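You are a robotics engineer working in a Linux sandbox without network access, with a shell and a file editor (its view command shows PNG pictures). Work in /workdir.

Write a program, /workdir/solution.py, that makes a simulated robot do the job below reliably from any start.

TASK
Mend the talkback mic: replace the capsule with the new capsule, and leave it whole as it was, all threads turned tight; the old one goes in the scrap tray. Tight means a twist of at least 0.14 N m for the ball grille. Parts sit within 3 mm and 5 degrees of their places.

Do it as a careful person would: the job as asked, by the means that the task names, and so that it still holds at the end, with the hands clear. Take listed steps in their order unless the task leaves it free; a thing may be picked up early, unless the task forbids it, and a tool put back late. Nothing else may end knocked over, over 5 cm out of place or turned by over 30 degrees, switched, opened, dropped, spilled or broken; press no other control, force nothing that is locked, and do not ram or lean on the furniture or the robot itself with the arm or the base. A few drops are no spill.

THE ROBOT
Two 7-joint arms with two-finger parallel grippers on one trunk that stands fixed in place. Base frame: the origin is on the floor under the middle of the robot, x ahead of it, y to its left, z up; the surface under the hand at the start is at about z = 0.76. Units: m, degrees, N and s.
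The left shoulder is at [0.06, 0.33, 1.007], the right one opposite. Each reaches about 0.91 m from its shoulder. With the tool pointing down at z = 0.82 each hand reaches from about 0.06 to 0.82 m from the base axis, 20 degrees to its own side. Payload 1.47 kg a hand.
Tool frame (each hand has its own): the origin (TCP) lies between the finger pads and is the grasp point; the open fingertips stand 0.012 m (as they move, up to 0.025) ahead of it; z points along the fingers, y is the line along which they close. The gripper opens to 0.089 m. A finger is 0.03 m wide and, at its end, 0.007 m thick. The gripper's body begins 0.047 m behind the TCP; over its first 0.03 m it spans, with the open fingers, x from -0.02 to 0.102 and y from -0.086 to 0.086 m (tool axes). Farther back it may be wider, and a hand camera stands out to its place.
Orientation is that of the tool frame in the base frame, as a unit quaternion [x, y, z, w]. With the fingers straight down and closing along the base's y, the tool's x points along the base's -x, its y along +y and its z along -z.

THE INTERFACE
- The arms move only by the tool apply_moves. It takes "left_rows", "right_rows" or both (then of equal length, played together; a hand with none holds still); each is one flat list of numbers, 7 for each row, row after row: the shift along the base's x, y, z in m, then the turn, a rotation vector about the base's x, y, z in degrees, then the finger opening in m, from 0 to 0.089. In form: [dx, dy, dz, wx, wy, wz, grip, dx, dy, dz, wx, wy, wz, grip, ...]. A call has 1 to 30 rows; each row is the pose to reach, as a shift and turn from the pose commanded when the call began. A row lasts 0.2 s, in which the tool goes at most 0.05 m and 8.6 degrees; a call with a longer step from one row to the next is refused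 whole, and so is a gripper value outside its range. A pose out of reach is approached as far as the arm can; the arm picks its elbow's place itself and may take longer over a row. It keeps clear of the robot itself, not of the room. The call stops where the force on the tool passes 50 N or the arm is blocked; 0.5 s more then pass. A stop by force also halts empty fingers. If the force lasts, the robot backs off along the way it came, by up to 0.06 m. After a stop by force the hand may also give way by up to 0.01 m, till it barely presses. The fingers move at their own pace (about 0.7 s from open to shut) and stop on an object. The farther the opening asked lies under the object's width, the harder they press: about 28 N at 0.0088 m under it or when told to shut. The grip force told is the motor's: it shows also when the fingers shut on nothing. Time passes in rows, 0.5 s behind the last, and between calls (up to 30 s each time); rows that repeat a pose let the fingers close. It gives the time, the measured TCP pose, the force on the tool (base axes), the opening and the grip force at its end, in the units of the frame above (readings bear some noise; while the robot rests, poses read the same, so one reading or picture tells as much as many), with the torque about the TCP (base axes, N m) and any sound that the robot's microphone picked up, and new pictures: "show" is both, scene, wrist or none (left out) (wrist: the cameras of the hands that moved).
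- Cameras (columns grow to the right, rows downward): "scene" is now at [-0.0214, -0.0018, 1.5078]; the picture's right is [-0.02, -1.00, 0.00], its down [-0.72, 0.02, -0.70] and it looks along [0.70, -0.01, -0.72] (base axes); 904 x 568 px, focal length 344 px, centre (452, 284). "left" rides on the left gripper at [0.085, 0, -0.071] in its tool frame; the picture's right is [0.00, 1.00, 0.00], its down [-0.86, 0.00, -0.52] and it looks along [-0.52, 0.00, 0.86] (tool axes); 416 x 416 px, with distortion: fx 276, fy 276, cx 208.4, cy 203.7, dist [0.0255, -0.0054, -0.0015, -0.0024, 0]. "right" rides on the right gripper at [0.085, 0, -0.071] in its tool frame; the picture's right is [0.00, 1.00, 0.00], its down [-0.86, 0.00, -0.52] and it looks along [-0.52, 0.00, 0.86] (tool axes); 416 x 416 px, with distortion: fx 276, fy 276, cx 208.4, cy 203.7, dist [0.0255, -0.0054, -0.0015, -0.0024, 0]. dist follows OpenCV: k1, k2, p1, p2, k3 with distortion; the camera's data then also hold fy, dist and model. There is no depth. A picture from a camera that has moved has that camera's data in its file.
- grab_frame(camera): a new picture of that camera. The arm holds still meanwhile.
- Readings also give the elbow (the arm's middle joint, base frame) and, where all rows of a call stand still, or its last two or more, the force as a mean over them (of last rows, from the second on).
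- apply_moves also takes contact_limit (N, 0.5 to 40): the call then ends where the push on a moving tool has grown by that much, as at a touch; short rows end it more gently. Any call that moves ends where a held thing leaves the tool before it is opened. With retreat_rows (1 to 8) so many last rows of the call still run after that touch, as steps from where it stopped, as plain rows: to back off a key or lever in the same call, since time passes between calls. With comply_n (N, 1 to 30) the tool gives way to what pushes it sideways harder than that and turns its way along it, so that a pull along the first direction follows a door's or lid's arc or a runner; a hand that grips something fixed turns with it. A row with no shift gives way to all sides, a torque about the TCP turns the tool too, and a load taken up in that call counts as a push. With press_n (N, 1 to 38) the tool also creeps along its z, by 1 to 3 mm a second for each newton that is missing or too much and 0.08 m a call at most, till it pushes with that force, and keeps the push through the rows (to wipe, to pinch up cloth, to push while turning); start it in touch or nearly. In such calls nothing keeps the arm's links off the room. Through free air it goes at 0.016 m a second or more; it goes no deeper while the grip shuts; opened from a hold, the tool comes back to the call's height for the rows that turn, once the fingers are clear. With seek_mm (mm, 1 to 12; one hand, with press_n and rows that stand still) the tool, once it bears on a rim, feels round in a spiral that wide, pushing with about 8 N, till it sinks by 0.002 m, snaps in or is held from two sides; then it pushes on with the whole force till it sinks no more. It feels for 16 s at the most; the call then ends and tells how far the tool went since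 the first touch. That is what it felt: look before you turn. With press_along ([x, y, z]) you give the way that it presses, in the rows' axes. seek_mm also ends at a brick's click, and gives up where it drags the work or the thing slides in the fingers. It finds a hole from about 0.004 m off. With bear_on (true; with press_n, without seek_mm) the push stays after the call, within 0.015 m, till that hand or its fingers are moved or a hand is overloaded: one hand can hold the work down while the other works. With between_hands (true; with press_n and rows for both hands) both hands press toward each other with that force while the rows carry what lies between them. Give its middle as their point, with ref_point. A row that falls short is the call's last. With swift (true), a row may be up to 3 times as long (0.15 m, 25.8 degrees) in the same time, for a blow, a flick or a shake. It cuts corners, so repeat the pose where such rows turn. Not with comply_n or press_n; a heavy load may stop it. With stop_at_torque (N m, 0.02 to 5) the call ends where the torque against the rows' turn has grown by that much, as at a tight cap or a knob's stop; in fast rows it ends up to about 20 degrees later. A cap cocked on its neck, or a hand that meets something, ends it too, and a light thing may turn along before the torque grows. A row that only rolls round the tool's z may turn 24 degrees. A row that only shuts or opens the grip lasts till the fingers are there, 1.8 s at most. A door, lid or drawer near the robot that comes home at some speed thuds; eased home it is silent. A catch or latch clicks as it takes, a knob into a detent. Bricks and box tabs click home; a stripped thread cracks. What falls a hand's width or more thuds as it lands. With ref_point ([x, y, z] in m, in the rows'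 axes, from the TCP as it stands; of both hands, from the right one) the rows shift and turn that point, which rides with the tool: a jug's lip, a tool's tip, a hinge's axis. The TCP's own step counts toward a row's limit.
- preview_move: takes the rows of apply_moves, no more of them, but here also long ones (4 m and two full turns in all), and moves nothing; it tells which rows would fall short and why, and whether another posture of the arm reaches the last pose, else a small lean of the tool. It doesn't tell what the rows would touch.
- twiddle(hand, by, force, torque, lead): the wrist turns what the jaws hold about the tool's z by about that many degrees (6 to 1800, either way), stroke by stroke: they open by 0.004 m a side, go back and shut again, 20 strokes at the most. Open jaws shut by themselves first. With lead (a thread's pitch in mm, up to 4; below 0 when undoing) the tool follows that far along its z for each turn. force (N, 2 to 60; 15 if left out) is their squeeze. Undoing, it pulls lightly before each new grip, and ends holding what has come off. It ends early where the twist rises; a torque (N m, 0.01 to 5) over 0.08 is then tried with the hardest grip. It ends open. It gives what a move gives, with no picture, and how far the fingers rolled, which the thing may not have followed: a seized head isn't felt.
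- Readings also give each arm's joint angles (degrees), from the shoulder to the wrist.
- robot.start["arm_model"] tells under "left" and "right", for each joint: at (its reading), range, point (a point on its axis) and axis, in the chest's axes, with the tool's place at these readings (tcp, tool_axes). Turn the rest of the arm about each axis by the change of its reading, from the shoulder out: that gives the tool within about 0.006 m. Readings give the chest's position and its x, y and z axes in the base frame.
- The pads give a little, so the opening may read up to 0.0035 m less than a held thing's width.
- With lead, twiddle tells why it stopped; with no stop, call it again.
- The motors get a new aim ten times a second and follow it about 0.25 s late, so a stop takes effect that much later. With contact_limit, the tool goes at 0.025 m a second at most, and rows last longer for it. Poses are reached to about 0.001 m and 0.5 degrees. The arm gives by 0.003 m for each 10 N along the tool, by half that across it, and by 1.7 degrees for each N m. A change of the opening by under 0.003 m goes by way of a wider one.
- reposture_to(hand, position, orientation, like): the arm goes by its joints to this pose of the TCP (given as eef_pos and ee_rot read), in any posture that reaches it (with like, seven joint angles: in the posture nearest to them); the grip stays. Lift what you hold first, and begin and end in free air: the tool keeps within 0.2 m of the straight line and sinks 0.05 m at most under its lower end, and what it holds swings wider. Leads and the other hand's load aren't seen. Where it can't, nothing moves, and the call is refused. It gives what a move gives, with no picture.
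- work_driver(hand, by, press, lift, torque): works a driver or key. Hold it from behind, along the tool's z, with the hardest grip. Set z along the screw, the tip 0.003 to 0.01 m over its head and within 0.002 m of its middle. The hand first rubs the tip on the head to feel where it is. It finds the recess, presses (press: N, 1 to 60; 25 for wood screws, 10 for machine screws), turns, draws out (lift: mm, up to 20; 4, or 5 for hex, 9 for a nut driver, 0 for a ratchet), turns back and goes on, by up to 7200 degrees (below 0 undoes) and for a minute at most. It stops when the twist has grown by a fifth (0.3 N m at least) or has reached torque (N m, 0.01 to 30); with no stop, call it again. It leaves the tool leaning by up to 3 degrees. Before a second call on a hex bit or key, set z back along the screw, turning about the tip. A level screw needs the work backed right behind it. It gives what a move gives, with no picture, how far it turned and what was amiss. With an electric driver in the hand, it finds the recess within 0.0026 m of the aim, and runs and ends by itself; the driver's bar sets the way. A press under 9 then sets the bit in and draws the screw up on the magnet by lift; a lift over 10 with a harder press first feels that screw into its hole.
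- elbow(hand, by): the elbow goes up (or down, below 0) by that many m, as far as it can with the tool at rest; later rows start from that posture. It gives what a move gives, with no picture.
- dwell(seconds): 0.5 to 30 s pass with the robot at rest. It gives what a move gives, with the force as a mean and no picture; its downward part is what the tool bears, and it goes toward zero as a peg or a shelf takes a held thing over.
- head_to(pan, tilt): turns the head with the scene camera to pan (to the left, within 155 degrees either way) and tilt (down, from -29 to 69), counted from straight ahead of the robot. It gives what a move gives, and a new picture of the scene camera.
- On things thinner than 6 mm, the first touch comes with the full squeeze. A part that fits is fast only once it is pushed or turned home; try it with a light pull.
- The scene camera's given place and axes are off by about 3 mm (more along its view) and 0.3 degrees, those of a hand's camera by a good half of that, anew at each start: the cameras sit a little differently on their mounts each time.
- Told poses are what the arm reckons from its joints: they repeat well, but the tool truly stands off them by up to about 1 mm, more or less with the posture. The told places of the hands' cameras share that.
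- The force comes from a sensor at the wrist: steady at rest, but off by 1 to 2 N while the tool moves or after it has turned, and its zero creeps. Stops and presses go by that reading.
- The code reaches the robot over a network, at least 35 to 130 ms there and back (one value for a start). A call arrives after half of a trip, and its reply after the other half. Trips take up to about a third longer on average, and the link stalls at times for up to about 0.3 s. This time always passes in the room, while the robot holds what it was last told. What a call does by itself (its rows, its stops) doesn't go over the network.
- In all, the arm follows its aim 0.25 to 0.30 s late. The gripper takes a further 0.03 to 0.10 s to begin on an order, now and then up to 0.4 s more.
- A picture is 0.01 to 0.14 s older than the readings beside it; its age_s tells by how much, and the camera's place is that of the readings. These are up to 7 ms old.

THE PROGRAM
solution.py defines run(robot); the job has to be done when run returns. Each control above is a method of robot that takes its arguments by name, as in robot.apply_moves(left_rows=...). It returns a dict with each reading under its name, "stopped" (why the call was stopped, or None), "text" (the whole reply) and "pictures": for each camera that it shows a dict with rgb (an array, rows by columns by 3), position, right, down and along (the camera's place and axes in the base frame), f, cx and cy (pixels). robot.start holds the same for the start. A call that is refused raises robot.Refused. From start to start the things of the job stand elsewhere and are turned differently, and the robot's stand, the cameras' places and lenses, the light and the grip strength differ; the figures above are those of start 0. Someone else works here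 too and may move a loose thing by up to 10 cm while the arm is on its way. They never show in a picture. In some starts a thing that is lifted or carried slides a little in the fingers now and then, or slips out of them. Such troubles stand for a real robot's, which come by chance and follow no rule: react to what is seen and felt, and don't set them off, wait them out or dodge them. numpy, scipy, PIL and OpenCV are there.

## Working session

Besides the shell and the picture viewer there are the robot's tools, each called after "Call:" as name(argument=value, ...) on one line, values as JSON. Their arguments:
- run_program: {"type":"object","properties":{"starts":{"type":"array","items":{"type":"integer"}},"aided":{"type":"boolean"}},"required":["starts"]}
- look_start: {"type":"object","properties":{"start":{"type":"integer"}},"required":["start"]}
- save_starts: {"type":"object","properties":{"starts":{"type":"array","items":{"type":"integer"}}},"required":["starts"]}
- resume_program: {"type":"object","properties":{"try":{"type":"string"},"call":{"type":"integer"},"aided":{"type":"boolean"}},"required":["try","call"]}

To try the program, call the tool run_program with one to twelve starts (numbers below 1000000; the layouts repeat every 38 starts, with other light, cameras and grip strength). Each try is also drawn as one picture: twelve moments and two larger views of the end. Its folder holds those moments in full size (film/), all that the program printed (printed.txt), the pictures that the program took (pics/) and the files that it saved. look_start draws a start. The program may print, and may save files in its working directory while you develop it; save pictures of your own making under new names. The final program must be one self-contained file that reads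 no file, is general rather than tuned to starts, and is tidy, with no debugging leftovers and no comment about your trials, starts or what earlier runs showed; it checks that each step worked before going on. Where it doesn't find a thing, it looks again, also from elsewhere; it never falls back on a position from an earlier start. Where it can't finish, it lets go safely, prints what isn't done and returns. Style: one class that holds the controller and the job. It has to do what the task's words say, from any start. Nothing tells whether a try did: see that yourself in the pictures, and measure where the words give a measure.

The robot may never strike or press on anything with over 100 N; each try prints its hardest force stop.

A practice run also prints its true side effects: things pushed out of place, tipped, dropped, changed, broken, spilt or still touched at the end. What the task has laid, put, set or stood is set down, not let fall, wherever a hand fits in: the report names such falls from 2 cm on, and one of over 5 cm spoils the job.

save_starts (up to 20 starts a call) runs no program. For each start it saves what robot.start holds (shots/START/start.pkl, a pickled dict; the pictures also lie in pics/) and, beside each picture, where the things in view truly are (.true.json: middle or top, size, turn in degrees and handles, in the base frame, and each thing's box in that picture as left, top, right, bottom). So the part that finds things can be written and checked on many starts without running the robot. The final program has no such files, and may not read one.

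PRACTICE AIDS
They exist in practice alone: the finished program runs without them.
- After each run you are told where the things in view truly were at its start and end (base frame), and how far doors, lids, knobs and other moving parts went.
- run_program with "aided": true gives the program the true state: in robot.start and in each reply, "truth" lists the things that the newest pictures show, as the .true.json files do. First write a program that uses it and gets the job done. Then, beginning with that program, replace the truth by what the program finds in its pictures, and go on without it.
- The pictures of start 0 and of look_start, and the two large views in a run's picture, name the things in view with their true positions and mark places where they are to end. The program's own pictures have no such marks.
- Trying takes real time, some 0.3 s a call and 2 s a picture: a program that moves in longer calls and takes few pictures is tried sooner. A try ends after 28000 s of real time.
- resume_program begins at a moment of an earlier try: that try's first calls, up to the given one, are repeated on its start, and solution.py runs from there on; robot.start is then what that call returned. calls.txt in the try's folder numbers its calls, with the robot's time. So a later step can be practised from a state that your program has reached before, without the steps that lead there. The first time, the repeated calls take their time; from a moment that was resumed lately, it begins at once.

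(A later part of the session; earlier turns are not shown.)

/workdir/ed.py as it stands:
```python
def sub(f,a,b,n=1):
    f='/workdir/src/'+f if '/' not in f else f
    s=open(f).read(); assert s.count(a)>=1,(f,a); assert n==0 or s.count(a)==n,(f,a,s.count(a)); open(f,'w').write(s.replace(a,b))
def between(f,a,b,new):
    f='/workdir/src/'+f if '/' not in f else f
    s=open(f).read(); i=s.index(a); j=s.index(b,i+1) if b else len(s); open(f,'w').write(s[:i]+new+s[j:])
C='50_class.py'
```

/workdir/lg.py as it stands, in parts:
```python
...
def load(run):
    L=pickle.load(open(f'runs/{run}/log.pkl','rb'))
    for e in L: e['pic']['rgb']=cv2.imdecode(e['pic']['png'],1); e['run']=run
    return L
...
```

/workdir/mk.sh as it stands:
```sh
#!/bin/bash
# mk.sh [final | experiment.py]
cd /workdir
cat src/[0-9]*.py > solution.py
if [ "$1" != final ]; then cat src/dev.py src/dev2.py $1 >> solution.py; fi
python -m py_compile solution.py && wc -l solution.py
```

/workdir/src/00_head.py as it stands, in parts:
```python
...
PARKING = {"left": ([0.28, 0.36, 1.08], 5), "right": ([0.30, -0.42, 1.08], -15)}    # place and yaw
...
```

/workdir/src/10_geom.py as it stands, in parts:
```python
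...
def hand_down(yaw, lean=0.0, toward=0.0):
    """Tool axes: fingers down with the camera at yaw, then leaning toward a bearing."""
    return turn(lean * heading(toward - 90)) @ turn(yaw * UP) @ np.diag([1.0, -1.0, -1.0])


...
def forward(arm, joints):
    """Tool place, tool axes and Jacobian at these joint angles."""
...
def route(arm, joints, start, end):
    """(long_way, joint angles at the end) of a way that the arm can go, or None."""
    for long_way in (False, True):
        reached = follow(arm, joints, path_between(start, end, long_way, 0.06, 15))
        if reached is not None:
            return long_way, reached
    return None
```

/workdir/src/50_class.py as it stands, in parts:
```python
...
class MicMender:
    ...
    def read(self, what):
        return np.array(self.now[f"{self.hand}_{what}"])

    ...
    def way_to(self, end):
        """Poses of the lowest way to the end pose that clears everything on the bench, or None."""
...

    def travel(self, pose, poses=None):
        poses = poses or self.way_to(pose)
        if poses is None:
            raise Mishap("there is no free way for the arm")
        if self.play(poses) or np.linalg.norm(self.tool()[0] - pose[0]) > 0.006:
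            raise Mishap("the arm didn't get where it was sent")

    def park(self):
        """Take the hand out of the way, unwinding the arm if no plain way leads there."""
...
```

```bash
cd /workdir && sed -n '238,252p;274,287p;311,336p' runs/034_start22/log.txt | cut -c1-260
```

```text
   >> pick:grille
#162 apply_moves {'right_rows': 18} t=413.8 p=[0.4536, -0.486, 0.8412] F=[0.0, 0.2, -0.2] T=[-0.03, 0.0, -0.01] w=0.0735 g=0.1 J=[-102, 79, 99, 130, -76, 90, 49] 
#163 pic 52 right look_again:grille new capsule:[0.585, -0.18, 0.863]/-117.0/0 ball grille:[0.454, -0.486, 0.786]/164.0/180 talkback microphone:[0.585, -0.18, 0.808]/-90.0/0
   look_again c=[0.4539, -0.4859, 0.7868] a=[-0.0, -0.0, -1.0] s=0.84 e=0.93
#164 apply_moves {'right_rows': 2} t=415.1 p=[0.4541, -0.4858, 0.8296] F=[0.0, 0.3, -0.1] T=[-0.04, 0.0, -0.01] w=0.0735 g=0.1 J=[-102, 79, 97, 130, -77, 89, 49] 
#165 apply_moves {'right_rows': 9, 'contact_limit': 5} t=417.6 p=[0.4541, -0.486, 0.792] F=[0.2, 0.0, 0.1] T=[0.0, 0.04, 0.01] w=0.0735 g=0.1 J=[-102, 81, 92, 132, -82, 85, 50] 
#166 pic 53 right look_again:grille new capsule:[0.585, -0.18, 0.863]/-117.0/0 ball grille:[0.454, -0.486, 0.786]/164.0/180 talkback microphone:[0.585, -0.18, 0.808]/-90.0/0
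   look_again c=[0.4542, -0.4861, 0.7868] a=[-0.0, 0.0, -1.0] s=0.70 e=0.90
#167 apply_moves {'right_rows': 4} t=419.8 p=[0.4541, -0.4859, 0.7922] F=[0.18, -0.04, 0.05] T=[0.01, 0.01, 0.0] w=0.0525 g=27.8 J=[-102, 81, 92, 132, -82, 85, 50] 
#168 apply_moves {'right_rows': 5} t=421.5 p=[0.4538, -0.4856, 0.8219] F=[0.0, 0.0, -0.5] T=[0.0, 0.01, 0.0] w=0.0525 g=28.0 J=[-102, 80, 96, 131, -78, 88, 50] 
   >> turn_grille_over
   !! MISHAP there is no free way for the arm in turn_grille_over
   >> clear_hands
#169 apply_moves {'right_rows': 6} t=423.8 p=[0.4539, -0.4857, 0.862] F=[0.1, 0.1, -0.5] T=[-0.01, 0.02, 0.0] w=0.0525 g=28.1 J=[-102, 78, 102, 129, -73, 91, 49] 
   >> put_down
   >> pick:grille
#183 apply_moves {'right_rows': 27} t=454.8 p=[0.5485, -0.3159, 0.8422] F=[-1.8, -0.4, 0.6] T=[0.05, -0.27, 0.0] w=0.074 g=0.1 J=[-69, 53, 83, 118, -58, 68, 109] 
#184 pic 58 right look_again:grille new capsule:[0.585, -0.18, 0.863]/-117.0/0 ball grille:[0.55, -0.315, 0.786]/-174.0/180 talkback microphone:[0.585, -0.18, 0.808]/-90.0/0
   look_again c=[0.5494, -0.3156, 0.7865] a=[-0.0, 0.0, -1.0] s=0.90 e=0.93
#185 apply_moves {'right_rows': 2} t=456.1 p=[0.5497, -0.3157, 0.8286] F=[-1.6, -0.5, 0.9] T=[0.07, -0.24, 0.01] w=0.074 g=0.1 J=[-68, 53, 81, 118, -59, 67, 109] 
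#186 apply_moves {'right_rows': 9, 'contact_limit': 5} t=458.6 p=[0.5497, -0.3164, 0.7922] F=[-0.1, 0.0, -0.1] T=[-0.01, -0.01, 0.01] w=0.074 g=0.0 J=[-65, 56, 76, 119, -63, 64, 111] 
#187 pic 59 right look_again:grille new capsule:[0.585, -0.18, 0.863]/-117.0/0 ball grille:[0.55, -0.315, 0.786]/-174.0/180 talkback microphone:[0.585, -0.18, 0.808]/-90.0/0
   look_again c=[0.5496, -0.316, 0.787] a=[-0.0, 0.0, -1.0] s=0.79 e=0.88
#188 apply_moves {'right_rows': 2} t=460.0 p=[0.5496, -0.315, 0.7914] F=[-0.1, 0.0, -0.2] T=[-0.01, -0.01, 0.0] w=0.074 g=0.0 J=[-65, 56, 76, 119, -64, 63, 111] 
#189 apply_moves {'right_rows': 4} t=461.9 p=[0.5496, -0.3149, 0.7915] F=[-0.14, -0.05, -0.06] T=[0.01, -0.02, 0.0] w=0.0508 g=27.6 J=[-65, 56, 76, 119, -64, 63, 111] 
#190 apply_moves {'right_rows': 5} t=463.6 p=[0.5493, -0.3156, 0.8223] F=[-0.1, -0.2, -0.5] T=[0.03, -0.02, 0.0] w=0.0508 g=28.5 J=[-67, 53, 80, 119, -60, 65, 109] 
   >> turn_grille_over
   !! MISHAP there is no free way for the arm in turn_grille_over
   >> clear_hands
   >> pick:grille
#205 apply_moves {'right_rows': 26} t=496.7 p=[0.5494, -0.3157, 0.842] F=[-1.1, -0.2, 0.4] T=[0.01, -0.15, 0.0] w=0.074 g=0.0 J=[-69, 58, 85, 117, -62, 72, -19] 
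#206 pic 64 right look_again:grille new capsule:[0.585, -0.18, 0.863]/-117.0/0 ball grille:[0.549, -0.315, 0.786]/-103.0/180 talkback microphone:[0.585, -0.18, 0.808]/-90.0/0
   look_again c=[0.549, -0.315, 0.7869] a=[-0.0, -0.0, -1.0] s=0.79 e=0.94
#207 apply_moves {'right_rows': 2} t=498.0 p=[0.5486, -0.3142, 0.8295] F=[-1.2, -0.4, 0.5] T=[0.04, -0.17, 0.01] w=0.074 g=0.2 J=[-68, 58, 83, 118, -63, 71, -18] 
#208 apply_moves {'right_rows': 9, 'contact_limit': 5} t=500.5 p=[0.5488, -0.3153, 0.792] F=[0.1, 0.0, -0.2] T=[0.0, 0.02, 0.0] w=0.074 g=0.1 J=[-67, 60, 79, 119, -68, 67, -16] 
#209 pic 65 right look_again:grille new capsule:[0.585, -0.18, 0.863]/-117.0/0 ball grille:[0.549, -0.315, 0.786]/-103.0/180 talkback microphone:[0.585, -0.18, 0.808]/-90.0/0
   look_again c=[0.5491, -0.3149, 0.7871] a=[-0.0, -0.0, -1.0] s=0.65 e=0.94
#210 apply_moves {'right_rows': 2} t=501.8 p=[0.5488, -0.3152, 0.7921] F=[0.0, 0.1, 0.0] T=[-0.01, 0.01, 0.0] w=0.074 g=0.0 J=[-66, 60, 79, 118, -67, 68, -17] 
#211 apply_moves {'right_rows': 4} t=503.8 p=[0.549, -0.3153, 0.7923] F=[0.04, 0.22, -0.09] T=[-0.02, 0.01, 0.0] w=0.0508 g=27.4 J=[-66, 60, 79, 118, -67, 68, -17] 
#212 apply_moves {'right_rows': 5} t=505.5 p=[0.5496, -0.3155, 0.8223] F=[0.1, 0.0, -0.8] T=[0.01, 0.02, 0.0] w=0.0508 g=27.6 J=[-68, 59, 83, 118, -64, 70, -18] 
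   >> turn_grille_over
#213 apply_moves {'right_rows': 23} t=510.9 p=[0.4797, -0.0949, 0.9995] F=[2.0, 1.2, -0.3] T=[-0.02, 0.01, 0.28] w=0.0508 g=27.6 J=[-78, 102, 88, 139, -22, 31, 16] 
#214 pic 66 right turn_grille_over new capsule:[0.585, -0.18, 0.863]/-117.0/0 ball grille:[0.48, -0.089, 1.0]/180.0/90 talkback microphone:[0.585, -0.18, 0.808]/-90.0/0
   held True c=[0.0002, -0.0007, 0.0054] a=[-0.0, -0.01, 1.0] room c=[0.4799, -0.0894, 1.0002] a=[-0.0, 1.0, 0.0]
#215 apply_moves {'left_rows': 28} t=518.0 p=[0.4799, 0.0056, 1.0] F=[0.1, -0.6, 0.4] T=[0.02, 0.1, 0.07] w=0.078 g=0.1 J=[24, 12, -13, 131, 101, 85, -142] 
#216 apply_moves {'left_rows': 4} t=519.5 p=[0.4792, -0.0468, 1.0002] F=[0.0, -0.3, 0.6] T=[0.05, 0.1, 0.09] w=0.078 g=0.1 J=[28, 14, -9, 128, 106, 80, -142] 
#217 apply_moves {'left_rows': 9, 'contact_limit': 5} t=522.0 p=[0.4801, -0.0843, 1.0008] F=[0.4, 0.1, -0.1] T=[-0.03, 0.01, -0.04] w=0.078 g=0.0 J=[30, 16, -6, 124, 110, 76, -142] 
#218 apply_moves {'left_rows': 4} t=523.9 p=[0.4797, -0.0841, 1.001] F=[-0.42, 0.41, -0.16] T=[-0.09, 0.03, -0.2] w=0.0505 g=27.9 J=[30, 16, -6, 125, 110, 76, -142] 
#219 apply_moves {'right_rows': 4} t=525.5 p=[0.4794, -0.0949, 0.9995] F=[2.23, 0.97, 0.4] T=[-0.05, 0.01, 0.3] w=0.0668 g=0.0 J=[-78, 102, 88, 139, -22, 31, 16] 
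#220 apply_moves {'right_rows': 4} t=527.1 p=[0.4792, -0.1501, 1.0004] F=[2.1, 1.2, 0.3] T=[-0.04, 0.01, 0.29] w=0.0668 g=0.1 J=[-86, 102, 89, 138, -20, 40, 14] 
#221 apply_moves {'right_rows': 16} t=531.0 p=[0.3002, -0.4199, 1.08] F=[1.3, 0.4, -0.8] T=[-0.05, 0.2, -0.01] w=0.0668 g=0.0 J=[-128, 65, 145, 131, -33, 106, 40] 
#222 apply_moves {'left_rows': 28} t=537.4 p=[0.2797, 0.3603, 1.0802] F=[0.9, -0.6, -0.7] T=[0.16, 0.07, -0.08] w=0.0505 g=28.0 J=[-12, -50, 2, 138, 2, 93, -5] 
   >> put_down
#223 apply_moves {'left_rows': 20} t=542.3 p=[0.4809, -0.0907, 0.8253] F=[0.9, -0.9, -0.9] T=[0.19, 0.08, -0.07] w=0.0505 g=27.8 J=[19, 37, 32, 95, -23, 54, 14] 
#224 pic 67 left put_down new capsule:[0.585, -0.18, 0.863]/-117.0/0 ball grille:[0.48, -0.09, 0.821]/-150.0/1 talkback microphone:[0.585, -0.18, 0.808]/-90.0/0
```

```bash
cd /workdir && cat mkexp.py; cat lv.sh; python - <<'E'
import pickle
s=pickle.load(open('shots/0/start.pkl','rb'))
print(s['arm_model']['right']['range'])
E
```

```text
import sys,pickle,zlib,base64,subprocess
# mkexp.py run 'python body'
S=pickle.load(open(f'runs/{sys.argv[1]}/state.pkl','rb'))
S={k:S[k] for k in('arms','mounts','wood','bench','mic','tray','surveyed') if k in S}
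blob=base64.b64encode(zlib.compress(pickle.dumps(S))).decode()
body=open(sys.argv[2]).read() if sys.argv[2].endswith('.py') else sys.argv[2]
open('exp.py','w').write(f'''
def experiment(m):
    import zlib,base64
    vars(m).update(_pickle.loads(zlib.decompress(base64.b64decode("{blob}"))))
    for h in PARKING: m.opening[h]=0 if m.now[h+"_gripper_force"]>5 else float(m.now[h+"_width"])
    say=m.robot.say
'''+''.join('    '+l+'\n' for l in body.split('\n')))
subprocess.run(['./mk.sh','exp.py'])
#!/bin/bash
# lv.sh run from to : compact log
sed -n "${2:-1},${3:-10000}p" /workdir/runs/$1/log.txt | sed -e "s/apply_moves {'right_rows': \([0-9]*\)/R\1/; s/apply_moves {'left_rows': \([0-9]*\)/L\1/; s/talkback microphone/mic/; s/ball grille/gr/; s/new capsule:/new:/; s/ g=[0-9.]* J=/ J=/; s/stopped in row \([0-9]*\) (right hand): the force on the tool changed.*/touch \1/; s/, /,/g; s/  */ /g" | cut -c1-${4:-210}
[[-175.0, 175.0], [-116.0, 118.0], [-175.0, 175.0], [-3.0, 181.0], [-175.0, 175.0], [-95.0, 178.0], [-175.0, 175.0]]
```

```bash
cd /workdir && cat > t16.py <<'E'
import pickle,numpy as np,sys
exec(''.join(open(f'src/{f}').read() for f in ['00_head.py','10_geom.py','15_hand.py']))
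S=pickle.load(open('runs/034_start22/state.pkl','rb')); arm=S['arms']['right']
park=(np.array(PARKING['right'][0]),hand_down(-15))
import re,glob
cases=[]
for f in sorted(glob.glob('runs/0[23]*/log.txt')):
    L=open(f).read().split('\n')
    for i,l in enumerate(L):
        if '>> turn_grille_over' in l:
            m=re.search(r'J=(\[.*?\])',L[i-1]); 
            if m: cases.append((f[5:-8],np.array(eval(m.group(1)),float),'no free' in L[i+1], pickle.load(open(f[:-7]+'state.pkl','rb'))['arms']['right']))
for n,J,bad,arm in cases:
    p,r,_=forward(arm,J); out=[]
    for place in ([0.48,-0.095,1.0],[0.45,0,1.0]):
      for yaw in (0,180):
        aim=(np.array(place),hand_down(yaw,90,90))
        a=route(arm,J,(p,r),aim)
        b=route(arm,J,(p,r),park); b=b and route(arm,b[1],park,aim)
        out.append(f"{int(a is not None)}{int(b is not None)}")
    print(n,J.astype(int),bad,out)
E
python t16.py
```

```text
020_start8 [ -13   35   40  103  -28   52 -111] False ['11', '11', '11', '11']
023_start19 [  1  36   6  90  -5  54 105] False ['11', '11', '11', '11']
023_start22 [-39  17  46 128 -18  42  10] False ['11', '11', '11', '11']
024_start22 [-35  16  28 126 -11  41 -34] False ['11', '11', '11', '11']
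028_start100 [ -4   1  12 142   0  36  -2] False ['11', '11', '11', '11']
034_start16 [ 13  28  -3 104   2  48  57] False ['11', '11', '11', '11']
034_start16 [ 12  21  34 119 -17  44  98] False ['11', '11', '11', '11']
034_start22 [-102   80   96  131  -78   88   50] True ['00', '01', '01', '01']
034_start22 [-67  53  80 119 -60  65 109] True ['01', '01', '01', '01']
034_start22 [-68  59  83 118 -64  70 -18] False ['11', '11', '11', '11']
034_start7 [ -7  21  10 116  -5  44 -68] False ['11', '11', '11', '11']
```

```bash
cd /workdir && python - <<'E'
from ed import *
sub(C,'''    def travel(self, pose, poses=None):
        poses = poses or self.way_to(pose)
        if poses is None:
            raise''','''    def travel(self, pose, poses=None):
        """Go to a pose over the things on the bench, by way of the parking place if need be."""
        poses = poses or self.way_to(pose)
        if poses is None:
            self.park()
            poses = self.way_to(pose)
        if poses is None:
            raise''')
E
python mkexp.py 034_start22 "m.on_mic='new'; m.swapped=m.snapped=m.scrapped=True; m.screwed=0
m.note_held('grille', in_room(m.tool(),thing_at([0,0,0.005],UP)))
try: m.turn_grille_over()
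except Mishap as e: print('mishap',e); m.clear_hands()
m.mend()"; sed -n '160,172p;188,192p' runs/034_start22/calls.txt | cut -c1-120
```

```text
1650 solution.py
160 408.6 s apply_moves
161 408.7 s grab_frame
162 413.8 s apply_moves
163 413.9 s grab_frame
164 415.1 s apply_moves
165 417.6 s apply_moves
166 417.8 s grab_frame
167 419.8 s apply_moves
168 421.5 s apply_moves
169 423.8 s apply_moves
170 426.3 s apply_moves
171 426.5 s grab_frame
172 429.6 s apply_moves
188 460.0 s apply_moves
189 461.9 s apply_moves
190 463.6 s apply_moves
191 465.9 s apply_moves
192 468.9 s apply_moves
```

Call:
resume_program(try="034_start22", call=168, aided=true)

```text
start 22: the program ran to its end; ended at 741 s after 118 calls; force stops 0; side effects: none; picture: runs/035_start22/film.png
truly, at the start (base frame, m): new capsule middle [0.504, -0.051, 0.775], turned 26.0 degrees; ball grille middle [0.585, -0.18, 0.874], turned -90.0 degrees; scrap tray top [0.575, 0.045, 0.764], turned -88.0 degrees; talkback microphone middle [0.585, -0.18, 0.808], turned -90.0 degrees; capsule holder middle [0.575, -0.065, 0.766], turned -90.0 degrees; scrap tray middle [0.575, 0.045, 0.772], turned -88.0 degrees
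truly, at the end (base frame, m): ball grille middle [0.585, -0.18, 0.874], turned 162.0 degrees; capsule middle [0.573, 0.044, 0.779], turned -70.0 degrees; scrap tray top [0.575, 0.045, 0.764], turned -88.0 degrees
truly, parts that move: heat knob turns from 0 (shut) to 270 (open) degrees: 0 at the start, 0 to 0 on the way, 0 at the end; left spring contact slides from 0 (shut) to 5 (open) mm: -0 at the start, -0 to -0 on the way, -0 at the end; soldering station switch turns from -12 (shut) to 12 (open) degrees: -12 at the start, -12 to -12 on the way, -12 at the end; right spring contact slides from 0 (shut) to 5 (open) mm: -0 at the start, -0 to -0 on the way, -0 at the end; lead drawer slides from 0 (shut) to 320 (open) mm: 0 at the start, 0 to 0 on the way, 0 at the end; tool drawer slides from 0 (shut) to 320 (open) mm: 0 at the start, 0 to 0 on the way, 0 at the end
Setback: the ball grille slipped out of the fingers.
The ball grille is tightened with 0.22 N m.
The mic is mended.
```

Call:
resume_program(try="034_start22", call=190, aided=true)

```text
start 22: the program ran to its end; ended at 677 s after 69 calls; force stops 0; side effects: none; picture: runs/036_start22/film.png
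truly, at the start (base frame, m): new capsule middle [0.504, -0.051, 0.775], turned 26.0 degrees; ball grille middle [0.585, -0.18, 0.874], turned -90.0 degrees; scrap tray top [0.575, 0.045, 0.764], turned -88.0 degrees; talkback microphone middle [0.585, -0.18, 0.808], turned -90.0 degrees; capsule holder middle [0.575, -0.065, 0.766], turned -90.0 degrees; scrap tray middle [0.575, 0.045, 0.772], turned -88.0 degrees
truly, at the end (base frame, m): ball grille middle [0.585, -0.181, 0.874], turned 145.0 degrees; capsule middle [0.573, 0.044, 0.779], turned -70.0 degrees; scrap tray top [0.575, 0.045, 0.764], turned -88.0 degrees
truly, parts that move: lead drawer slides from 0 (shut) to 320 (open) mm: 0 at the start, 0 to 0 on the way, 0 at the end; heat knob turns from 0 (shut) to 270 (open) degrees: 0 at the start, 0 to 0 on the way, 0 at the end; tool drawer slides from 0 (shut) to 320 (open) mm: 0 at the start, 0 to 0 on the way, 0 at the end; soldering station switch turns from -12 (shut) to 12 (open) degrees: -12 at the start, -12 to -12 on the way, -12 at the end
The ball grille is tightened with 0.23 N m.
The mic is mended.
```

```bash
cd /workdir && ls runs | tail -5 && diff -r src_v4 src | grep -v '^[<>] *$' | head -60; for r in 035 036; do echo "== $r"; grep -nE '\*\* DROP|!!|>> (turn_grille|put_down|fetch|put_grille|clear_hands|take_grille|screw|pick)|locate c' runs/${r}_start22/log.txt | cut -c1-150; done; ./lv.sh 035_start22 1 32 230
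```

```text
034_start16
034_start22
034_start7
035_start22
036_start22
diff -r src_v4/10_geom.py src/10_geom.py
1a2
127d127
diff -r src_v4/15_hand.py src/15_hand.py
48d47
diff -r src_v4/20_cam.py src/20_cam.py
1a2
75d75
diff -r src_v4/22_colour.py src/22_colour.py
32d31
diff -r src_v4/25_lathe.py src/25_lathe.py
76d75
diff -r src_v4/30_parts.py src/30_parts.py
34d33
diff -r src_v4/35_find.py src/35_find.py
1a2
261d261
diff -r src_v4/40_grips.py src/40_grips.py
1a2
53d53
diff -r src_v4/50_class.py src/50_class.py
1a2
178a180
>         """Go to a pose over the things on the bench, by way of the parking place if need be."""
180a183,185
>             self.park()
>             poses = self.way_to(pose)
>         if poses is None:
541a547
>         self.park()
== 035
1:   >> turn_grille_over
14:   >> put_down
28:   >> put_grille_on
34:   locate c=[0.4799, -0.0902, 0.7868] a=[0.0, 0.0, 1.0] s=0.90 e=0.96
35:   >> fetch:grille
36:   >> pick:grille
50:   !! MISHAP the ball grille slipped out of the fingers in inspect_mic
51:   >> clear_hands
60:   >> put_grille_on
68:   locate c=[0.464, -0.0616, 0.7867] a=[-0.0, 0.0, -1.0] s=0.87 e=0.94
69:   >> fetch:grille
70:   >> pick:grille
81:   >> turn_grille_over
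93:   >> put_down
107:   >> put_grille_on
113:   locate c=[0.4806, -0.0902, 0.7866] a=[-0.01, 0.0, 1.0] s=0.91 e=0.95
114:   >> fetch:grille
115:   >> pick:grille
147:   >> screw_grille_tight
176:   >> clear_hands
180:   >> clear_hands
181:   >> clear_hands
== 036
1:   >> turn_grille_over
14:   >> put_down
28:   >> put_grille_on
34:   locate c=[0.4798, -0.0907, 0.7869] a=[0.0, 0.0, 1.0] s=0.89 e=0.96
35:   >> fetch:grille
36:   >> pick:grille
69:   >> screw_grille_tight
100:   >> clear_hands
104:   >> clear_hands
105:   >> clear_hands
 >> turn_grille_over
#1 R12} t=425.1 p=[0.2997,-0.42,1.0798] F=[0.2,-0.1,-0.4] T=[0.01,0.03,0.0] w=0.0525 J=[-116,73,143,130,-38,114,49] 
#2 R21} t=430.4 p=[0.4799,-0.0951,1.0007] F=[1.0,0.5,0.8] T=[-0.18,0.02,0.14] w=0.0525 J=[-78,103,88,139,-25,31,18] 
#3 pic 0 right turn_grille_over new:[0.585,-0.18,0.863]/-117.0/0 gr:[0.48,-0.089,1.001]/-180.0/91 mic:[0.585,-0.18,0.808]/-90.0/0
 held True c=[0.0,-0.0001,0.0052] a=[-0.01,0.02,1.0] room c=[0.48,-0.0899,1.0008] a=[-0.01,1.0,-0.02]
#4 L28} t=437.5 p=[0.4797,0.0048,1.001] F=[0.2,-0.1,0.8] T=[0.06,0.09,0.06] w=0.078 J=[24,11,-12,131,101,84,-142] 
#5 L4} t=439.0 p=[0.4794,-0.047,1.0004] F=[0.1,-0.1,0.3] T=[0.0,0.1,0.08] w=0.078 J=[27,14,-9,128,107,80,-143] 
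#6 L9,'contact_limit': 5} t=441.5 p=[0.4804,-0.0843,1.0015] F=[0.2,0.1,-0.1] T=[-0.01,0.0,-0.03] w=0.078 J=[30,16,-6,124,110,76,-142] 
#7 L4} t=443.4 p=[0.4799,-0.0844,1.0013] F=[-0.51,0.23,-0.23] T=[-0.03,-0.01,0.05] w=0.052 J=[30,16,-6,125,110,76,-142] 
#8 R4} t=445.1 p=[0.4801,-0.0951,1.0008] F=[1.02,0.74,0.94] T=[-0.16,0.02,0.12] w=0.068 J=[-78,103,88,139,-25,31,18] 
#9 R4} t=446.6 p=[0.4799,-0.1507,1.0006] F=[1.0,1.1,1.0] T=[-0.15,0.02,0.13] w=0.068 J=[-86,102,89,138,-19,40,13] 
#10 R16} t=450.5 p=[0.3003,-0.4196,1.0803] F=[0.0,0.2,-0.1] T=[-0.02,0.0,0.01] w=0.068 J=[-129,64,145,131,-33,106,39] 
#11 L28} t=456.8 p=[0.2797,0.3597,1.0795] F=[1.0,-0.3,-0.4] T=[0.1,0.08,-0.08] w=0.052 J=[-12,-50,3,138,2,93,-5] 
 >> put_down
#12 L20} t=461.7 p=[0.4803,-0.0901,0.8272] F=[0.7,-0.6,-0.9] T=[0.14,0.04,-0.08] w=0.052 J=[19,37,32,96,-23,54,15] 
#13 pic 1 left put_down new:[0.585,-0.18,0.863]/-117.0/0 gr:[0.48,-0.09,0.823]/-140.0/2 mic:[0.585,-0.18,0.808]/-90.0/0
 held True c=[0.0,0.0,0.0006] a=[-0.02,0.0,-1.0] room c=[0.4803,-0.0901,0.8266] a=[-0.03,0.02,1.0]
#14 L13,'contact_limit': 4} t=465.2 p=[0.4814,-0.09,0.7907] F=[-0.1,0.3,-0.3] T=[-0.06,0.0,0.01] w=0.052 J=[19,41,32,96,-26,50,16] ['stopped in row 12 (left hand): the force on the tool changed by as much as was asked; the command
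#15 dwell {'seconds': 0.6} t=466.4 p=[0.2998,-0.4195,1.0801] F=[0.04,0.16,0.14] T=[-0.03,0.03,0.01] w=0.068 J=[-129,64,145,131,-32,106,39] 
#16 L4} t=468.1 p=[0.4802,-0.0901,0.7907] F=[-0.04,0.1,0.04] T=[-0.03,0.04,0.0] w=0.0675 J=[19,40,32,96,-26,50,17] 
#17 L4} t=469.7 p=[0.4798,-0.0891,0.8461] F=[-0.2,-0.1,-0.1] T=[0.01,-0.03,-0.01] w=0.068 J=[17,35,34,95,-23,56,14] 
#18 L20} t=474.4 p=[0.2799,0.3597,1.08] F=[0.1,0.3,0.1] T=[-0.03,0.02,0.01] w=0.0675 J=[-13,-50,3,138,2,93,-6] 
 >> next_step
 >> inspect_mic
#19 R14} t=478.0 p=[0.5704,-0.1763,0.9471] F=[0.1,-0.1,0.1] T=[0.01,0.0,0.01] w=0.068 J=[-39,27,66,103,-26,68,49] 
#20 pic 2 right inspect_mic new:[0.585,-0.18,0.863]/-117.0/0 gr:[0.48,-0.09,0.786]/-140.0/0 capsule:[0.573,0.044,0.779]/-70.0/0 mic:[0.585,-0.18,0.808]/-90.0/0
 mic True c=[0.5848,-0.1805,0.7616] a=[0.0,0.0,1.0] s=0.83 e=0.89 new c=[0.585,-0.1806,0.8642] a=[0.02,-0.01,1.0] s=0.64 e=0.86
 >> put_grille_on
 >> locate:grille
#21 R7} t=480.8 p=[0.4647,-0.0907,0.8698] F=[0.3,0.0,0.1] T=[0.0,0.04,0.0] w=0.068 J=[-38,23,73,124,-28,53,51] 
#22 pic 3 right locate:grille new:[0.585,-0.18,0.863]/-117.0/0 gr:[0.48,-0.09,0.786]/-140.0/0 mic:[0.585,-0.18,0.808]/-90.0/0
#23 R14} t=484.8 p=[0.4799,-0.1047,0.8668] F=[-2.6,-0.7,1.0] T=[0.1,-0.38,0.01] w=0.068 J=[-45,42,83,121,-48,63,-28] 
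```

```bash
cd /workdir && ./lv.sh 035_start22 36 52 330; echo; ./lv.sh 034_start16 225 241 330; grep -l 'slipped out' runs/0[23]*/printed.txt | wc -l
```

```text
 >> pick:grille
#25 R10} t=488.6 p=[0.4802,-0.0902,0.8412] F=[-0.1,-0.3,0.3] T=[0.04,0.0,0.0] w=0.074 J=[-35,34,70,121,-40,54,29] 
#26 pic 5 right look_again:grille new:[0.585,-0.18,0.863]/-117.0/0 gr:[0.48,-0.09,0.786]/-140.0/0 mic:[0.585,-0.18,0.808]/-90.0/0
 look_again c=[0.4798,-0.09,0.7869] a=[0.0,0.0,1.0] s=0.83 e=0.91
#27 R2} t=489.9 p=[0.4792,-0.09,0.8298] F=[-0.1,0.0,0.4] T=[0.0,-0.01,0.01] w=0.074 J=[-35,34,69,122,-41,52,30] 
#28 R9,'contact_limit': 5} t=492.4 p=[0.48,-0.0904,0.7924] F=[0.1,-0.1,-0.1] T=[0.02,0.02,0.0] w=0.074 J=[-30,37,62,122,-45,48,32] 
#29 pic 6 right look_again:grille new:[0.585,-0.18,0.863]/-117.0/0 gr:[0.48,-0.09,0.786]/-140.0/0 mic:[0.585,-0.18,0.808]/-90.0/0
 look_again c=[0.4803,-0.0899,0.787] a=[0.0,0.0,1.0] s=0.63 e=0.87
#30 R2} t=493.7 p=[0.4808,-0.0896,0.7916] F=[-0.4,-0.1,-0.2] T=[0.01,-0.04,0.01] w=0.074 J=[-29,37,62,122,-46,48,32] 
#31 R4} t=495.6 p=[0.4801,-0.0898,0.7922] F=[0.1,0.05,-0.09] T=[0.0,0.01,0.0] w=0.0512 J=[-29,37,62,122,-45,49,32] 
#32 R5} t=497.3 p=[0.481,-0.0898,0.8222] F=[0.1,0.0,-0.4] T=[0.0,0.02,0.0] w=0.0512 J=[-33,35,67,121,-42,52,30] 
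 >> inspect_mic
#33 R8} t=499.7 p=[0.5613,-0.1766,0.9364] F=[0.3,-0.2,-0.4] T=[-0.01,0.04,0.01] w=0.0 J=[-44,30,72,106,-31,67,22] ['stopped in row 8 (right hand): the held thing left the tool; the commanded pose is now the measured one']
#34 dwell {'seconds': 0.6} t=500.9 p=[0.5607,-0.1752,0.9361] F=[0.33,0.1,-0.23] T=[-0.01,0.03,0.0] w=0.0 J=[-45,30,73,106,-31,67,22] 
 !! MISHAP the gr slipped out of the fingers in inspect_mic
 >> clear_hands
#35 R4} t=503.0 p=[0.5607,-0.1752,0.9361] F=[0.26,0.14,-0.21] T=[-0.02,0.04,0.0] w=0.042 J=[-45,30,73,106,-31,67,22] 

 >> pick:grille
#147 R17} t=375.9 p=[0.4509,-0.0003,0.8393] F=[0.2,0.2,0.0] T=[-0.03,0.0,0.0] w=0.074 J=[5,21,37,117,-17,47,18] 
#148 pic 38 right look_again:grille new:[0.585,-0.03,0.863]/-95.0/0 gr:[0.451,0.0,0.786]/-169.0/0 mic:[0.585,-0.03,0.808]/-90.0/0
 look_again c=[0.4508,0.0005,0.7859] a=[0.01,0.0,1.0] s=0.88 e=0.93
#149 R2} t=377.1 p=[0.4506,0.0004,0.8299] F=[0.3,0.2,0.2] T=[-0.03,0.03,0.01] w=0.0736 J=[6,22,36,117,-18,46,18] 
#150 R9,'contact_limit': 5} t=379.4 p=[0.4513,0.0006,0.7904] F=[0.0,0.0,-0.1] T=[0.0,0.0,-0.01] w=0.0736 J=[8,27,33,118,-22,41,21] 
#151 pic 39 right look_again:grille new:[0.585,-0.03,0.863]/-95.0/0 gr:[0.451,0.0,0.786]/-169.0/0 mic:[0.585,-0.03,0.808]/-90.0/0
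 look_again c=[0.4512,0.0004,0.7858] a=[-0.0,-0.0,1.0] s=0.77 e=0.91
#152 R2} t=380.5 p=[0.4513,0.0006,0.7907] F=[-0.1,-0.2,0.1] T=[0.03,-0.01,-0.01] w=0.0736 J=[8,27,33,118,-22,41,21] 
#153 R4} t=382.1 p=[0.4514,0.001,0.7918] F=[-0.28,-0.19,1.41] T=[0.02,0.04,0.0] w=0.052 J=[8,27,33,118,-22,41,21] 
#154 R5} t=383.7 p=[0.4509,0.0009,0.8215] F=[-0.1,-0.1,-0.6] T=[0.01,-0.01,-0.01] w=0.052 J=[7,23,35,118,-19,44,19] 
 >> inspect_mic
#155 R8} t=386.3 p=[0.5731,-0.0377,0.9448] F=[-0.1,0.0,-0.1] T=[0.0,-0.02,0.0] w=0.0 J=[3,28,34,88,-16,69,10] ['stopped in row 8 (right hand): the held thing left the tool; the commanded pose is now the measured one']
#156 dwell {'seconds': 0.6} t=387.4 p=[0.5731,-0.0377,0.9448] F=[-0.05,0.08,-0.13] T=[-0.02,0.0,-0.01] w=0.0 J=[3,28,34,88,-16,69,10] 
 !! MISHAP the gr slipped out of the fingers in inspect_mic
 >> clear_hands
#157 R4} t=389.2 p=[0.5731,-0.0377,0.9448] F=[-0.06,0.08,-0.1] T=[0.0,0.01,-0.01] w=0.042 J=[3,28,34,88,-16,69,10] 
43
```

```bash
cd /workdir && ./mk.sh final && cp solution.py final_b.py && diff final_a.py solution.py; awk 'length>110' solution.py | wc -l; grep -nE 'truth|pickle|open\(|inj|experiment|Spy' solution.py
```

```text
1574 solution.py
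35a36
> 
163d163
< 
286d285
< 
318d316
< 
394d391
< 
918a916
>         """Go to a pose over the things on the bench, by way of the parking place if need be."""
920a919,921
>             self.park()
>             poses = self.way_to(pose)
>         if poses is None:
1281a1283
>         self.park()
0
```

Call:
run_program(starts=[2000,2001,2002,2003,2004,2005,2006,2007,2008,2009,2010,2011])

```text
start 2000: the program ran to its end; ended at 394 s after 134 calls; force stops 0; side effects: none; picture: runs/037_start2000/film.png
truly, at the start (base frame, m): new capsule middle [0.567, -0.056, 0.775], turned 143.0 degrees; ball grille middle [0.635, -0.18, 0.874], turned -90.0 degrees; scrap tray top [0.625, 0.045, 0.764], turned -88.0 degrees; scrap tray middle [0.625, 0.045, 0.772], turned -88.0 degrees; talkback microphone middle [0.635, -0.18, 0.808], turned -90.0 degrees; capsule holder middle [0.625, -0.065, 0.766], turned -90.0 degrees
truly, at the end (base frame, m): new capsule middle [0.635, -0.181, 0.863], turned -176.0 degrees; ball grille middle [0.635, -0.181, 0.874], turned 93.0 degrees; capsule middle [0.624, 0.046, 0.779], turned -71.0 degrees; scrap tray top [0.625, 0.045, 0.764], turned -88.0 degrees
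truly, parts that move: left spring contact slides from 0 (shut) to 5 (open) mm: -0 at the start, -0 to -0 on the way, -0 at the end; heat knob turns from 0 (shut) to 270 (open) degrees: 0 at the start, 0 to 0 on the way, 0 at the end; soldering station switch turns from -12 (shut) to 12 (open) degrees: -12 at the start, -12 to -12 on the way, -12 at the end; right spring contact slides from 0 (shut) to 5 (open) mm: -0 at the start, -0 to -0 on the way, -0 at the end; lead drawer slides from 0 (shut) to 320 (open) mm: 0 at the start, 0 to 0 on the way, 0 at the end; tool drawer slides from 0 (shut) to 320 (open) mm: 0 at the start, 0 to 0 on the way, 0 at the end
The ball grille is tightened with 0.23 N m.
The mic is mended.

start 2001: the program ran to its end; ended at 381 s after 134 calls; force stops 0; side effects: none; picture: runs/037_start2001/film.png
truly, at the start (base frame, m): new capsule middle [0.553, -0.13, 0.775], turned -98.0 degrees; ball grille middle [0.635, -0.18, 0.874], turned -90.0 degrees; scrap tray top [0.625, 0.045, 0.764], turned -88.0 degrees; scrap tray middle [0.625, 0.045, 0.772], turned -88.0 degrees; talkback microphone middle [0.635, -0.18, 0.808], turned -90.0 degrees; capsule holder middle [0.625, -0.065, 0.766], turned -90.0 degrees
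truly, at the end (base frame, m): new capsule middle [0.635, -0.18, 0.863], turned -107.0 degrees; ball grille middle [0.635, -0.18, 0.874], turned 94.0 degrees; capsule middle [0.623, 0.044, 0.779], turned -71.0 degrees; scrap tray top [0.626, 0.045, 0.764], turned -88.0 degrees
truly, parts that move: left spring contact slides from 0 (shut) to 5 (open) mm: -0 at the start, -0 to -0 on the way, -0 at the end; heat knob turns from 0 (shut) to 270 (open) degrees: 0 at the start, 0 to 0 on the way, 0 at the end; soldering station switch turns from -12 (shut) to 12 (open) degrees: -12 at the start, -12 to -12 on the way, -12 at the end; tool drawer slides from 0 (shut) to 320 (open) mm: 0 at the start, 0 to 0 on the way, 0 at the end
The ball grille is tightened with 0.24 N m.
The mic is mended.

start 2002: the program ran to its end; ended at 450 s after 160 calls; force stops 0; side effects: none; picture: runs/037_start2002/film.png
truly, at the start (base frame, m): new capsule middle [0.783, 0.028, 0.775], turned -152.0 degrees; ball grille middle [0.685, -0.13, 0.874], turned -90.0 degrees; scrap tray top [0.675, 0.095, 0.764], turned -88.0 degrees
truly, at the end (base frame, m): new capsule middle [0.684, -0.131, 0.863], turned -147.0 degrees; ball grille middle [0.684, -0.131, 0.874], turned -80.0 degrees; capsule middle [0.678, 0.096, 0.779], turned -74.0 degrees; scrap tray top [0.675, 0.095, 0.764], turned -88.0 degrees
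truly, parts that move: left spring contact slides from 0 (shut) to 5 (open) mm: -0 at the start, -0 to -0 on the way, -0 at the end; heat knob turns from 0 (shut) to 270 (open) degrees: 0 at the start, 0 to 0 on the way, 0 at the end; soldering station switch turns from -12 (shut) to 12 (open) degrees: -12 at the start, -12 to -12 on the way, -12 at the end; tool drawer slides from 0 (shut) to 320 (open) mm: 0 at the start, 0 to 0 on the way, 0 at the end; lead drawer slides from 0 (shut) to 320 (open) mm: 0 at the start, 0 to 0 on the way, 0 at the end
Setback: the new capsule sits oddly in the fingers.
The ball grille is tightened with 0.25 N m.
The mic is mended.

start 2003: the program ran to its end; ended at 461 s after 155 calls; force stops 0; side effects: none; picture: runs/037_start2003/film.png
truly, at the start (base frame, m): new capsule middle [0.858, -0.095, 0.775], turned -171.0 degrees; ball grille middle [0.685, -0.13, 0.874], turned -90.0 degrees; scrap tray top [0.675, 0.095, 0.764], turned -88.0 degrees; talkback microphone middle [0.685, -0.13, 0.808], turned -90.0 degrees
truly, at the end (base frame, m): new capsule middle [0.685, -0.129, 0.863], turned -130.0 degrees; ball grille middle [0.685, -0.129, 0.874], turned -77.0 degrees; capsule middle [0.678, 0.096, 0.779], turned -73.0 degrees; scrap tray top [0.675, 0.095, 0.764], turned -88.0 degrees
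truly, parts that move: left spring contact slides from 0 (shut) to 5 (open) mm: -0 at the start, -0 to -0 on the way, -0 at the end; heat knob turns from 0 (shut) to 270 (open) degrees: 0 at the start, 0 to 0 on the way, 0 at the end; soldering station switch turns from -12 (shut) to 12 (open) degrees: -12 at the start, -12 to -12 on the way, -12 at the end; lead drawer slides from 0 (shut) to 320 (open) mm: 0 at the start, 0 to 0 on the way, 0 at the end; tool drawer slides from 0 (shut) to 320 (open) mm: 0 at the start, 0 to 0 on the way, 0 at the end
The ball grille is tightened with 0.22 N m.
The mic is mended.

start 2004: the program ran to its end; ended at 387 s after 133 calls; force stops 0; side effects: none; picture: runs/037_start2004/film.png
truly, at the start (base frame, m): new capsule middle [0.691, -0.069, 0.775], turned 179.0 degrees; ball grille middle [0.635, -0.18, 0.874], turned -90.0 degrees; scrap tray top [0.625, 0.045, 0.764], turned -88.0 degrees; talkback microphone middle [0.635, -0.18, 0.808], turned -90.0 degrees; capsule holder middle [0.625, -0.065, 0.766], turned -90.0 degrees; scrap tray middle [0.625, 0.045, 0.772], turned -88.0 degrees
truly, at the end (base frame, m): new capsule middle [0.635, -0.18, 0.863], turned 164.0 degrees; ball grille middle [0.635, -0.18, 0.874], turned 84.0 degrees; capsule middle [0.622, 0.044, 0.779], turned -71.0 degrees; scrap tray top [0.625, 0.045, 0.764], turned -88.0 degrees
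truly, parts that move: left spring contact slides from 0 (shut) to 5 (open) mm: -0 at the start, -0 to -0 on the way, -0 at the end; heat knob turns from 0 (shut) to 270 (open) degrees: 0 at the start, 0 to 0 on the way, 0 at the end; soldering station switch turns from -12 (shut) to 12 (open) degrees: -12 at the start, -12 to -12 on the way, -12 at the end; lead drawer slides from 0 (shut) to 320 (open) mm: 0 at the start, 0 to 0 on the way, 0 at the end; tool drawer slides from 0 (shut) to 320 (open) mm: 0 at the start, 0 to 0 on the way, 0 at the end
The ball grille is tightened with 0.24 N m.
The mic is mended.

start 2005: the program ran to its end; ended at 403 s after 134 calls; force stops 0; side effects: none; picture: runs/037_start2005/film.png
truly, at the start (base frame, m): new capsule middle [0.602, -0.196, 0.775], turned 75.0 degrees; ball grille middle [0.685, -0.13, 0.874], turned -90.0 degrees; scrap tray top [0.675, 0.095, 0.764], turned -88.0 degrees; talkback microphone middle [0.685, -0.13, 0.808], turned -90.0 degrees; scrap tray middle [0.675, 0.095, 0.772], turned -88.0 degrees; capsule holder middle [0.675, -0.015, 0.766], turned -90.0 degrees
truly, at the end (base frame, m): new capsule middle [0.685, -0.13, 0.863], turned 104.0 degrees; ball grille middle [0.685, -0.13, 0.874], turned -84.0 degrees; capsule middle [0.678, 0.097, 0.779], turned -73.0 degrees; scrap tray top [0.676, 0.095, 0.764], turned -88.0 degrees
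truly, parts that move: heat knob turns from 0 (shut) to 270 (open) degrees: 0 at the start, 0 to 0 on the way, 0 at the end; soldering station switch turns from -12 (shut) to 12 (open) degrees: -12 at the start, -12 to -12 on the way, -12 at the end; left spring contact slides from 0 (shut) to 5 (open) mm: -0 at the start, -0 to -0 on the way, -0 at the end; tool drawer slides from 0 (shut) to 320 (open) mm: 0 at the start, 0 to 0 on the way, 0 at the end; lead drawer slides from 0 (shut) to 320 (open) mm: 0 at the start, 0 to 0 on the way, 0 at the end
The ball grille is tightened with 0.23 N m.
The mic is mended.

start 2006: the program ran to its end; ended at 438 s after 156 calls; force stops 0; side effects: none; picture: runs/037_start2006/film.png
truly, at the start (base frame, m): new capsule middle [0.609, -0.079, 0.775], turned -59.0 degrees; ball grille middle [0.685, -0.18, 0.874], turned -90.0 degrees; scrap tray top [0.675, 0.045, 0.764], turned -88.0 degrees
truly, at the end (base frame, m): new capsule middle [0.686, -0.181, 0.863], turned -59.0 degrees; ball grille middle [0.686, -0.181, 0.874], turned -94.0 degrees; capsule middle [0.673, 0.043, 0.779], turned -71.0 degrees; scrap tray top [0.675, 0.045, 0.764], turned -88.0 degrees
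truly, parts that move: heat knob turns from 0 (shut) to 270 (open) degrees: 0 at the start, 0 to 0 on the way, 0 at the end; soldering station switch turns from -12 (shut) to 12 (open) degrees: -12 at the start, -12 to -12 on the way, -12 at the end; left spring contact slides from 0 (shut) to 5 (open) mm: -0 at the start, -0 to -0 on the way, -0 at the end; tool drawer slides from 0 (shut) to 320 (open) mm: 0 at the start, 0 to 0 on the way, 0 at the end; lead drawer slides from 0 (shut) to 320 (open) mm: 0 at the start, 0 to 0 on the way, 0 at the end
Setback: the scrap tray isn't in sight.
The ball grille is tightened with 0.25 N m.
The mic is mended.

start 2007: the program ran to its end; ended at 402 s after 133 calls; force stops 0; side effects: none; picture: runs/037_start2007/film.png
truly, at the start (base frame, m): new capsule middle [0.76, 0.001, 0.775], turned -81.0 degrees; ball grille middle [0.635, -0.03, 0.874], turned -90.0 degrees; scrap tray top [0.625, 0.195, 0.764], turned -88.0 degrees; scrap tray middle [0.625, 0.195, 0.772], turned -88.0 degrees; capsule holder middle [0.625, 0.085, 0.766], turned -90.0 degrees; talkback microphone middle [0.635, -0.03, 0.808], turned -90.0 degrees; pliers middle [0.674, 0.425, 0.768], turned -62.0 degrees; tool drawer middle [0.48, 0.185, 0.623], slid to 0.0 (shut 0.0, open 0.32)
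truly, at the end (base frame, m): ball grille middle [0.635, -0.03, 0.874], turned -68.0 degrees; capsule middle [0.627, 0.197, 0.779], turned -73.0 degrees; scrap tray top [0.626, 0.195, 0.764], turned -88.0 degrees
truly, parts that move: tool drawer slides from 0 (shut) to 320 (open) mm: 0 at the start, 0 to 0 on the way, 0 at the end; heat knob turns from 0 (shut) to 270 (open) degrees: 0 at the start, 0 to 0 on the way, 0 at the end; left spring contact slides from 0 (shut) to 5 (open) mm: -0 at the start, -0 to -0 on the way, -0 at the end; soldering station switch turns from -12 (shut) to 12 (open) degrees: -12 at the start, -12 to -12 on the way, -12 at the end; right spring contact slides from 0 (shut) to 5 (open) mm: -0 at the start, -0 to -0 on the way, -0 at the end
The ball grille is tightened with 0.22 N m.
The mic is mended.

start 2008: the program ran to its end; ended at 401 s after 134 calls; force stops 0; side effects: none; picture: runs/037_start2008/film.png
truly, at the start (base frame, m): new capsule middle [0.717, 0.013, 0.775], turned 56.0 degrees; ball grille middle [0.635, -0.13, 0.874], turned -90.0 degrees; scrap tray top [0.625, 0.095, 0.764], turned -88.0 degrees; scrap tray middle [0.625, 0.095, 0.772], turned -88.0 degrees; capsule holder middle [0.625, -0.015, 0.766], turned -90.0 degrees; talkback microphone middle [0.635, -0.13, 0.808], turned -90.0 degrees; pliers middle [0.674, 0.325, 0.768], turned -62.0 degrees; tool drawer middle [0.48, 0.085, 0.623], slid to 0.0 (shut 0.0, open 0.32); open pedal shell middle [0.79, 0.145, 0.778], turned -114.0 degrees
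truly, at the end (base frame, m): new capsule middle [0.635, -0.13, 0.863], turned 52.0 degrees; ball grille middle [0.635, -0.13, 0.874], turned -89.0 degrees; capsule middle [0.624, 0.094, 0.779], turned -72.0 degrees; scrap tray top [0.626, 0.095, 0.764], turned -88.0 degrees
truly, parts that move: tool drawer slides from 0 (shut) to 320 (open) mm: 0 at the start, 0 to 0 on the way, 0 at the end; heat knob turns from 0 (shut) to 270 (open) degrees: 0 at the start, 0 to 0 on the way, 0 at the end; left spring contact slides from 0 (shut) to 5 (open) mm: -0 at the start, -0 to -0 on the way, -0 at the end; soldering station switch turns from -12 (shut) to 12 (open) degrees: -12 at the start, -12 to -12 on the way, -12 at the end
The ball grille is tightened with 0.23 N m.
The mic is mended.

start 2009: the program ran to its end; ended at 375 s after 134 calls; force stops 0; side effects: none; picture: runs/037_start2009/film.png
truly, at the start (base frame, m): new capsule middle [0.657, 0.021, 0.775], turned -131.0 degrees; ball grille middle [0.585, -0.08, 0.874], turned -90.0 degrees; scrap tray top [0.575, 0.145, 0.764], turned -88.0 degrees; talkback microphone middle [0.585, -0.08, 0.808], turned -90.0 degrees; scrap tray middle [0.575, 0.145, 0.772], turned -88.0 degrees; capsule holder middle [0.575, 0.035, 0.766], turned -90.0 degrees
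truly, at the end (base frame, m): new capsule middle [0.585, -0.08, 0.863], turned -140.0 degrees; ball grille middle [0.585, -0.08, 0.874], turned 91.0 degrees; capsule middle [0.574, 0.144, 0.779], turned -73.0 degrees; scrap tray top [0.575, 0.145, 0.764], turned -88.0 degrees
truly, parts that move: left spring contact slides from 0 (shut) to 5 (open) mm: -0 at the start, -0 to -0 on the way, -0 at the end; heat knob turns from 0 (shut) to 270 (open) degrees: 0 at the start, 0 to 0 on the way, 0 at the end; soldering station switch turns from -12 (shut) to 12 (open) degrees: -12 at the start, -12 to -12 on the way, -12 at the end; right spring contact slides from 0 (shut) to 5 (open) mm: -0 at the start, -0 to -0 on the way, -0 at the end; tool drawer slides from 0 (shut) to 320 (open) mm: 0 at the start, 0 to 0 on the way, 0 at the end
The ball grille is tightened with 0.22 N m.
The mic is mended.

start 2010: the program ran to its end; ended at 414 s after 135 calls; force stops 0; side effects: none; picture: runs/037_start2010/film.png
truly, at the start (base frame, m): new capsule middle [0.756, 0.017, 0.775], turned 116.0 degrees; ball grille middle [0.685, -0.13, 0.874], turned -90.0 degrees; scrap tray top [0.675, 0.095, 0.764], turned -88.0 degrees; scrap tray middle [0.675, 0.095, 0.772], turned -88.0 degrees; capsule holder middle [0.675, -0.015, 0.766], turned -90.0 degrees; pliers middle [0.724, 0.325, 0.768], turned -62.0 degrees; talkback microphone middle [0.685, -0.13, 0.808], turned -90.0 degrees
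truly, at the end (base frame, m): new capsule middle [0.686, -0.132, 0.863], turned 108.0 degrees; ball grille middle [0.686, -0.132, 0.874], turned -84.0 degrees; capsule middle [0.679, 0.096, 0.779], turned -72.0 degrees; scrap tray top [0.675, 0.095, 0.764], turned -88.0 degrees
truly, parts that move: heat knob turns from 0 (shut) to 270 (open) degrees: 0 at the start, 0 to 0 on the way, 0 at the end; left spring contact slides from 0 (shut) to 5 (open) mm: -0 at the start, -0 to -0 on the way, -0 at the end; soldering station switch turns from -12 (shut) to 12 (open) degrees: -12 at the start, -12 to -12 on the way, -12 at the end; tool drawer slides from 0 (shut) to 320 (open) mm: 0 at the start, 0 to 0 on the way, 0 at the end
The ball grille is tightened with 0.24 N m.
The mic is mended.

start 2011: the program ran to its end; ended at 403 s after 135 calls; force stops 0; side effects: none; picture: runs/037_start2011/film.png
truly, at the start (base frame, m): new capsule middle [0.768, -0.261, 0.775], turned -173.0 degrees; ball grille middle [0.735, -0.18, 0.874], turned -90.0 degrees; scrap tray top [0.725, 0.045, 0.764], turned -88.0 degrees
truly, at the end (base frame, m): ball grille middle [0.735, -0.181, 0.874], turned -96.0 degrees; capsule middle [0.728, 0.047, 0.779], turned -72.0 degrees; scrap tray top [0.725, 0.045, 0.764], turned -88.0 degrees
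truly, parts that move: left spring contact slides from 0 (shut) to 5 (open) mm: -0 at the start, -0 to -0 on the way, -0 at the end; heat knob turns from 0 (shut) to 270 (open) degrees: 0 at the start, 0 to 0 on the way, 0 at the end; soldering station switch turns from -12 (shut) to 12 (open) degrees: -12 at the start, -12 to -12 on the way, -12 at the end; tool drawer slides from 0 (shut) to 320 (open) mm: 0 at the start, 0 to 0 on the way, 0 at the end; lead drawer slides from 0 (shut) to 320 (open) mm: 0 at the start, 0 to 0 on the way, 0 at the end
The ball grille is tightened with 0.22 N m.
The mic is mended.
```

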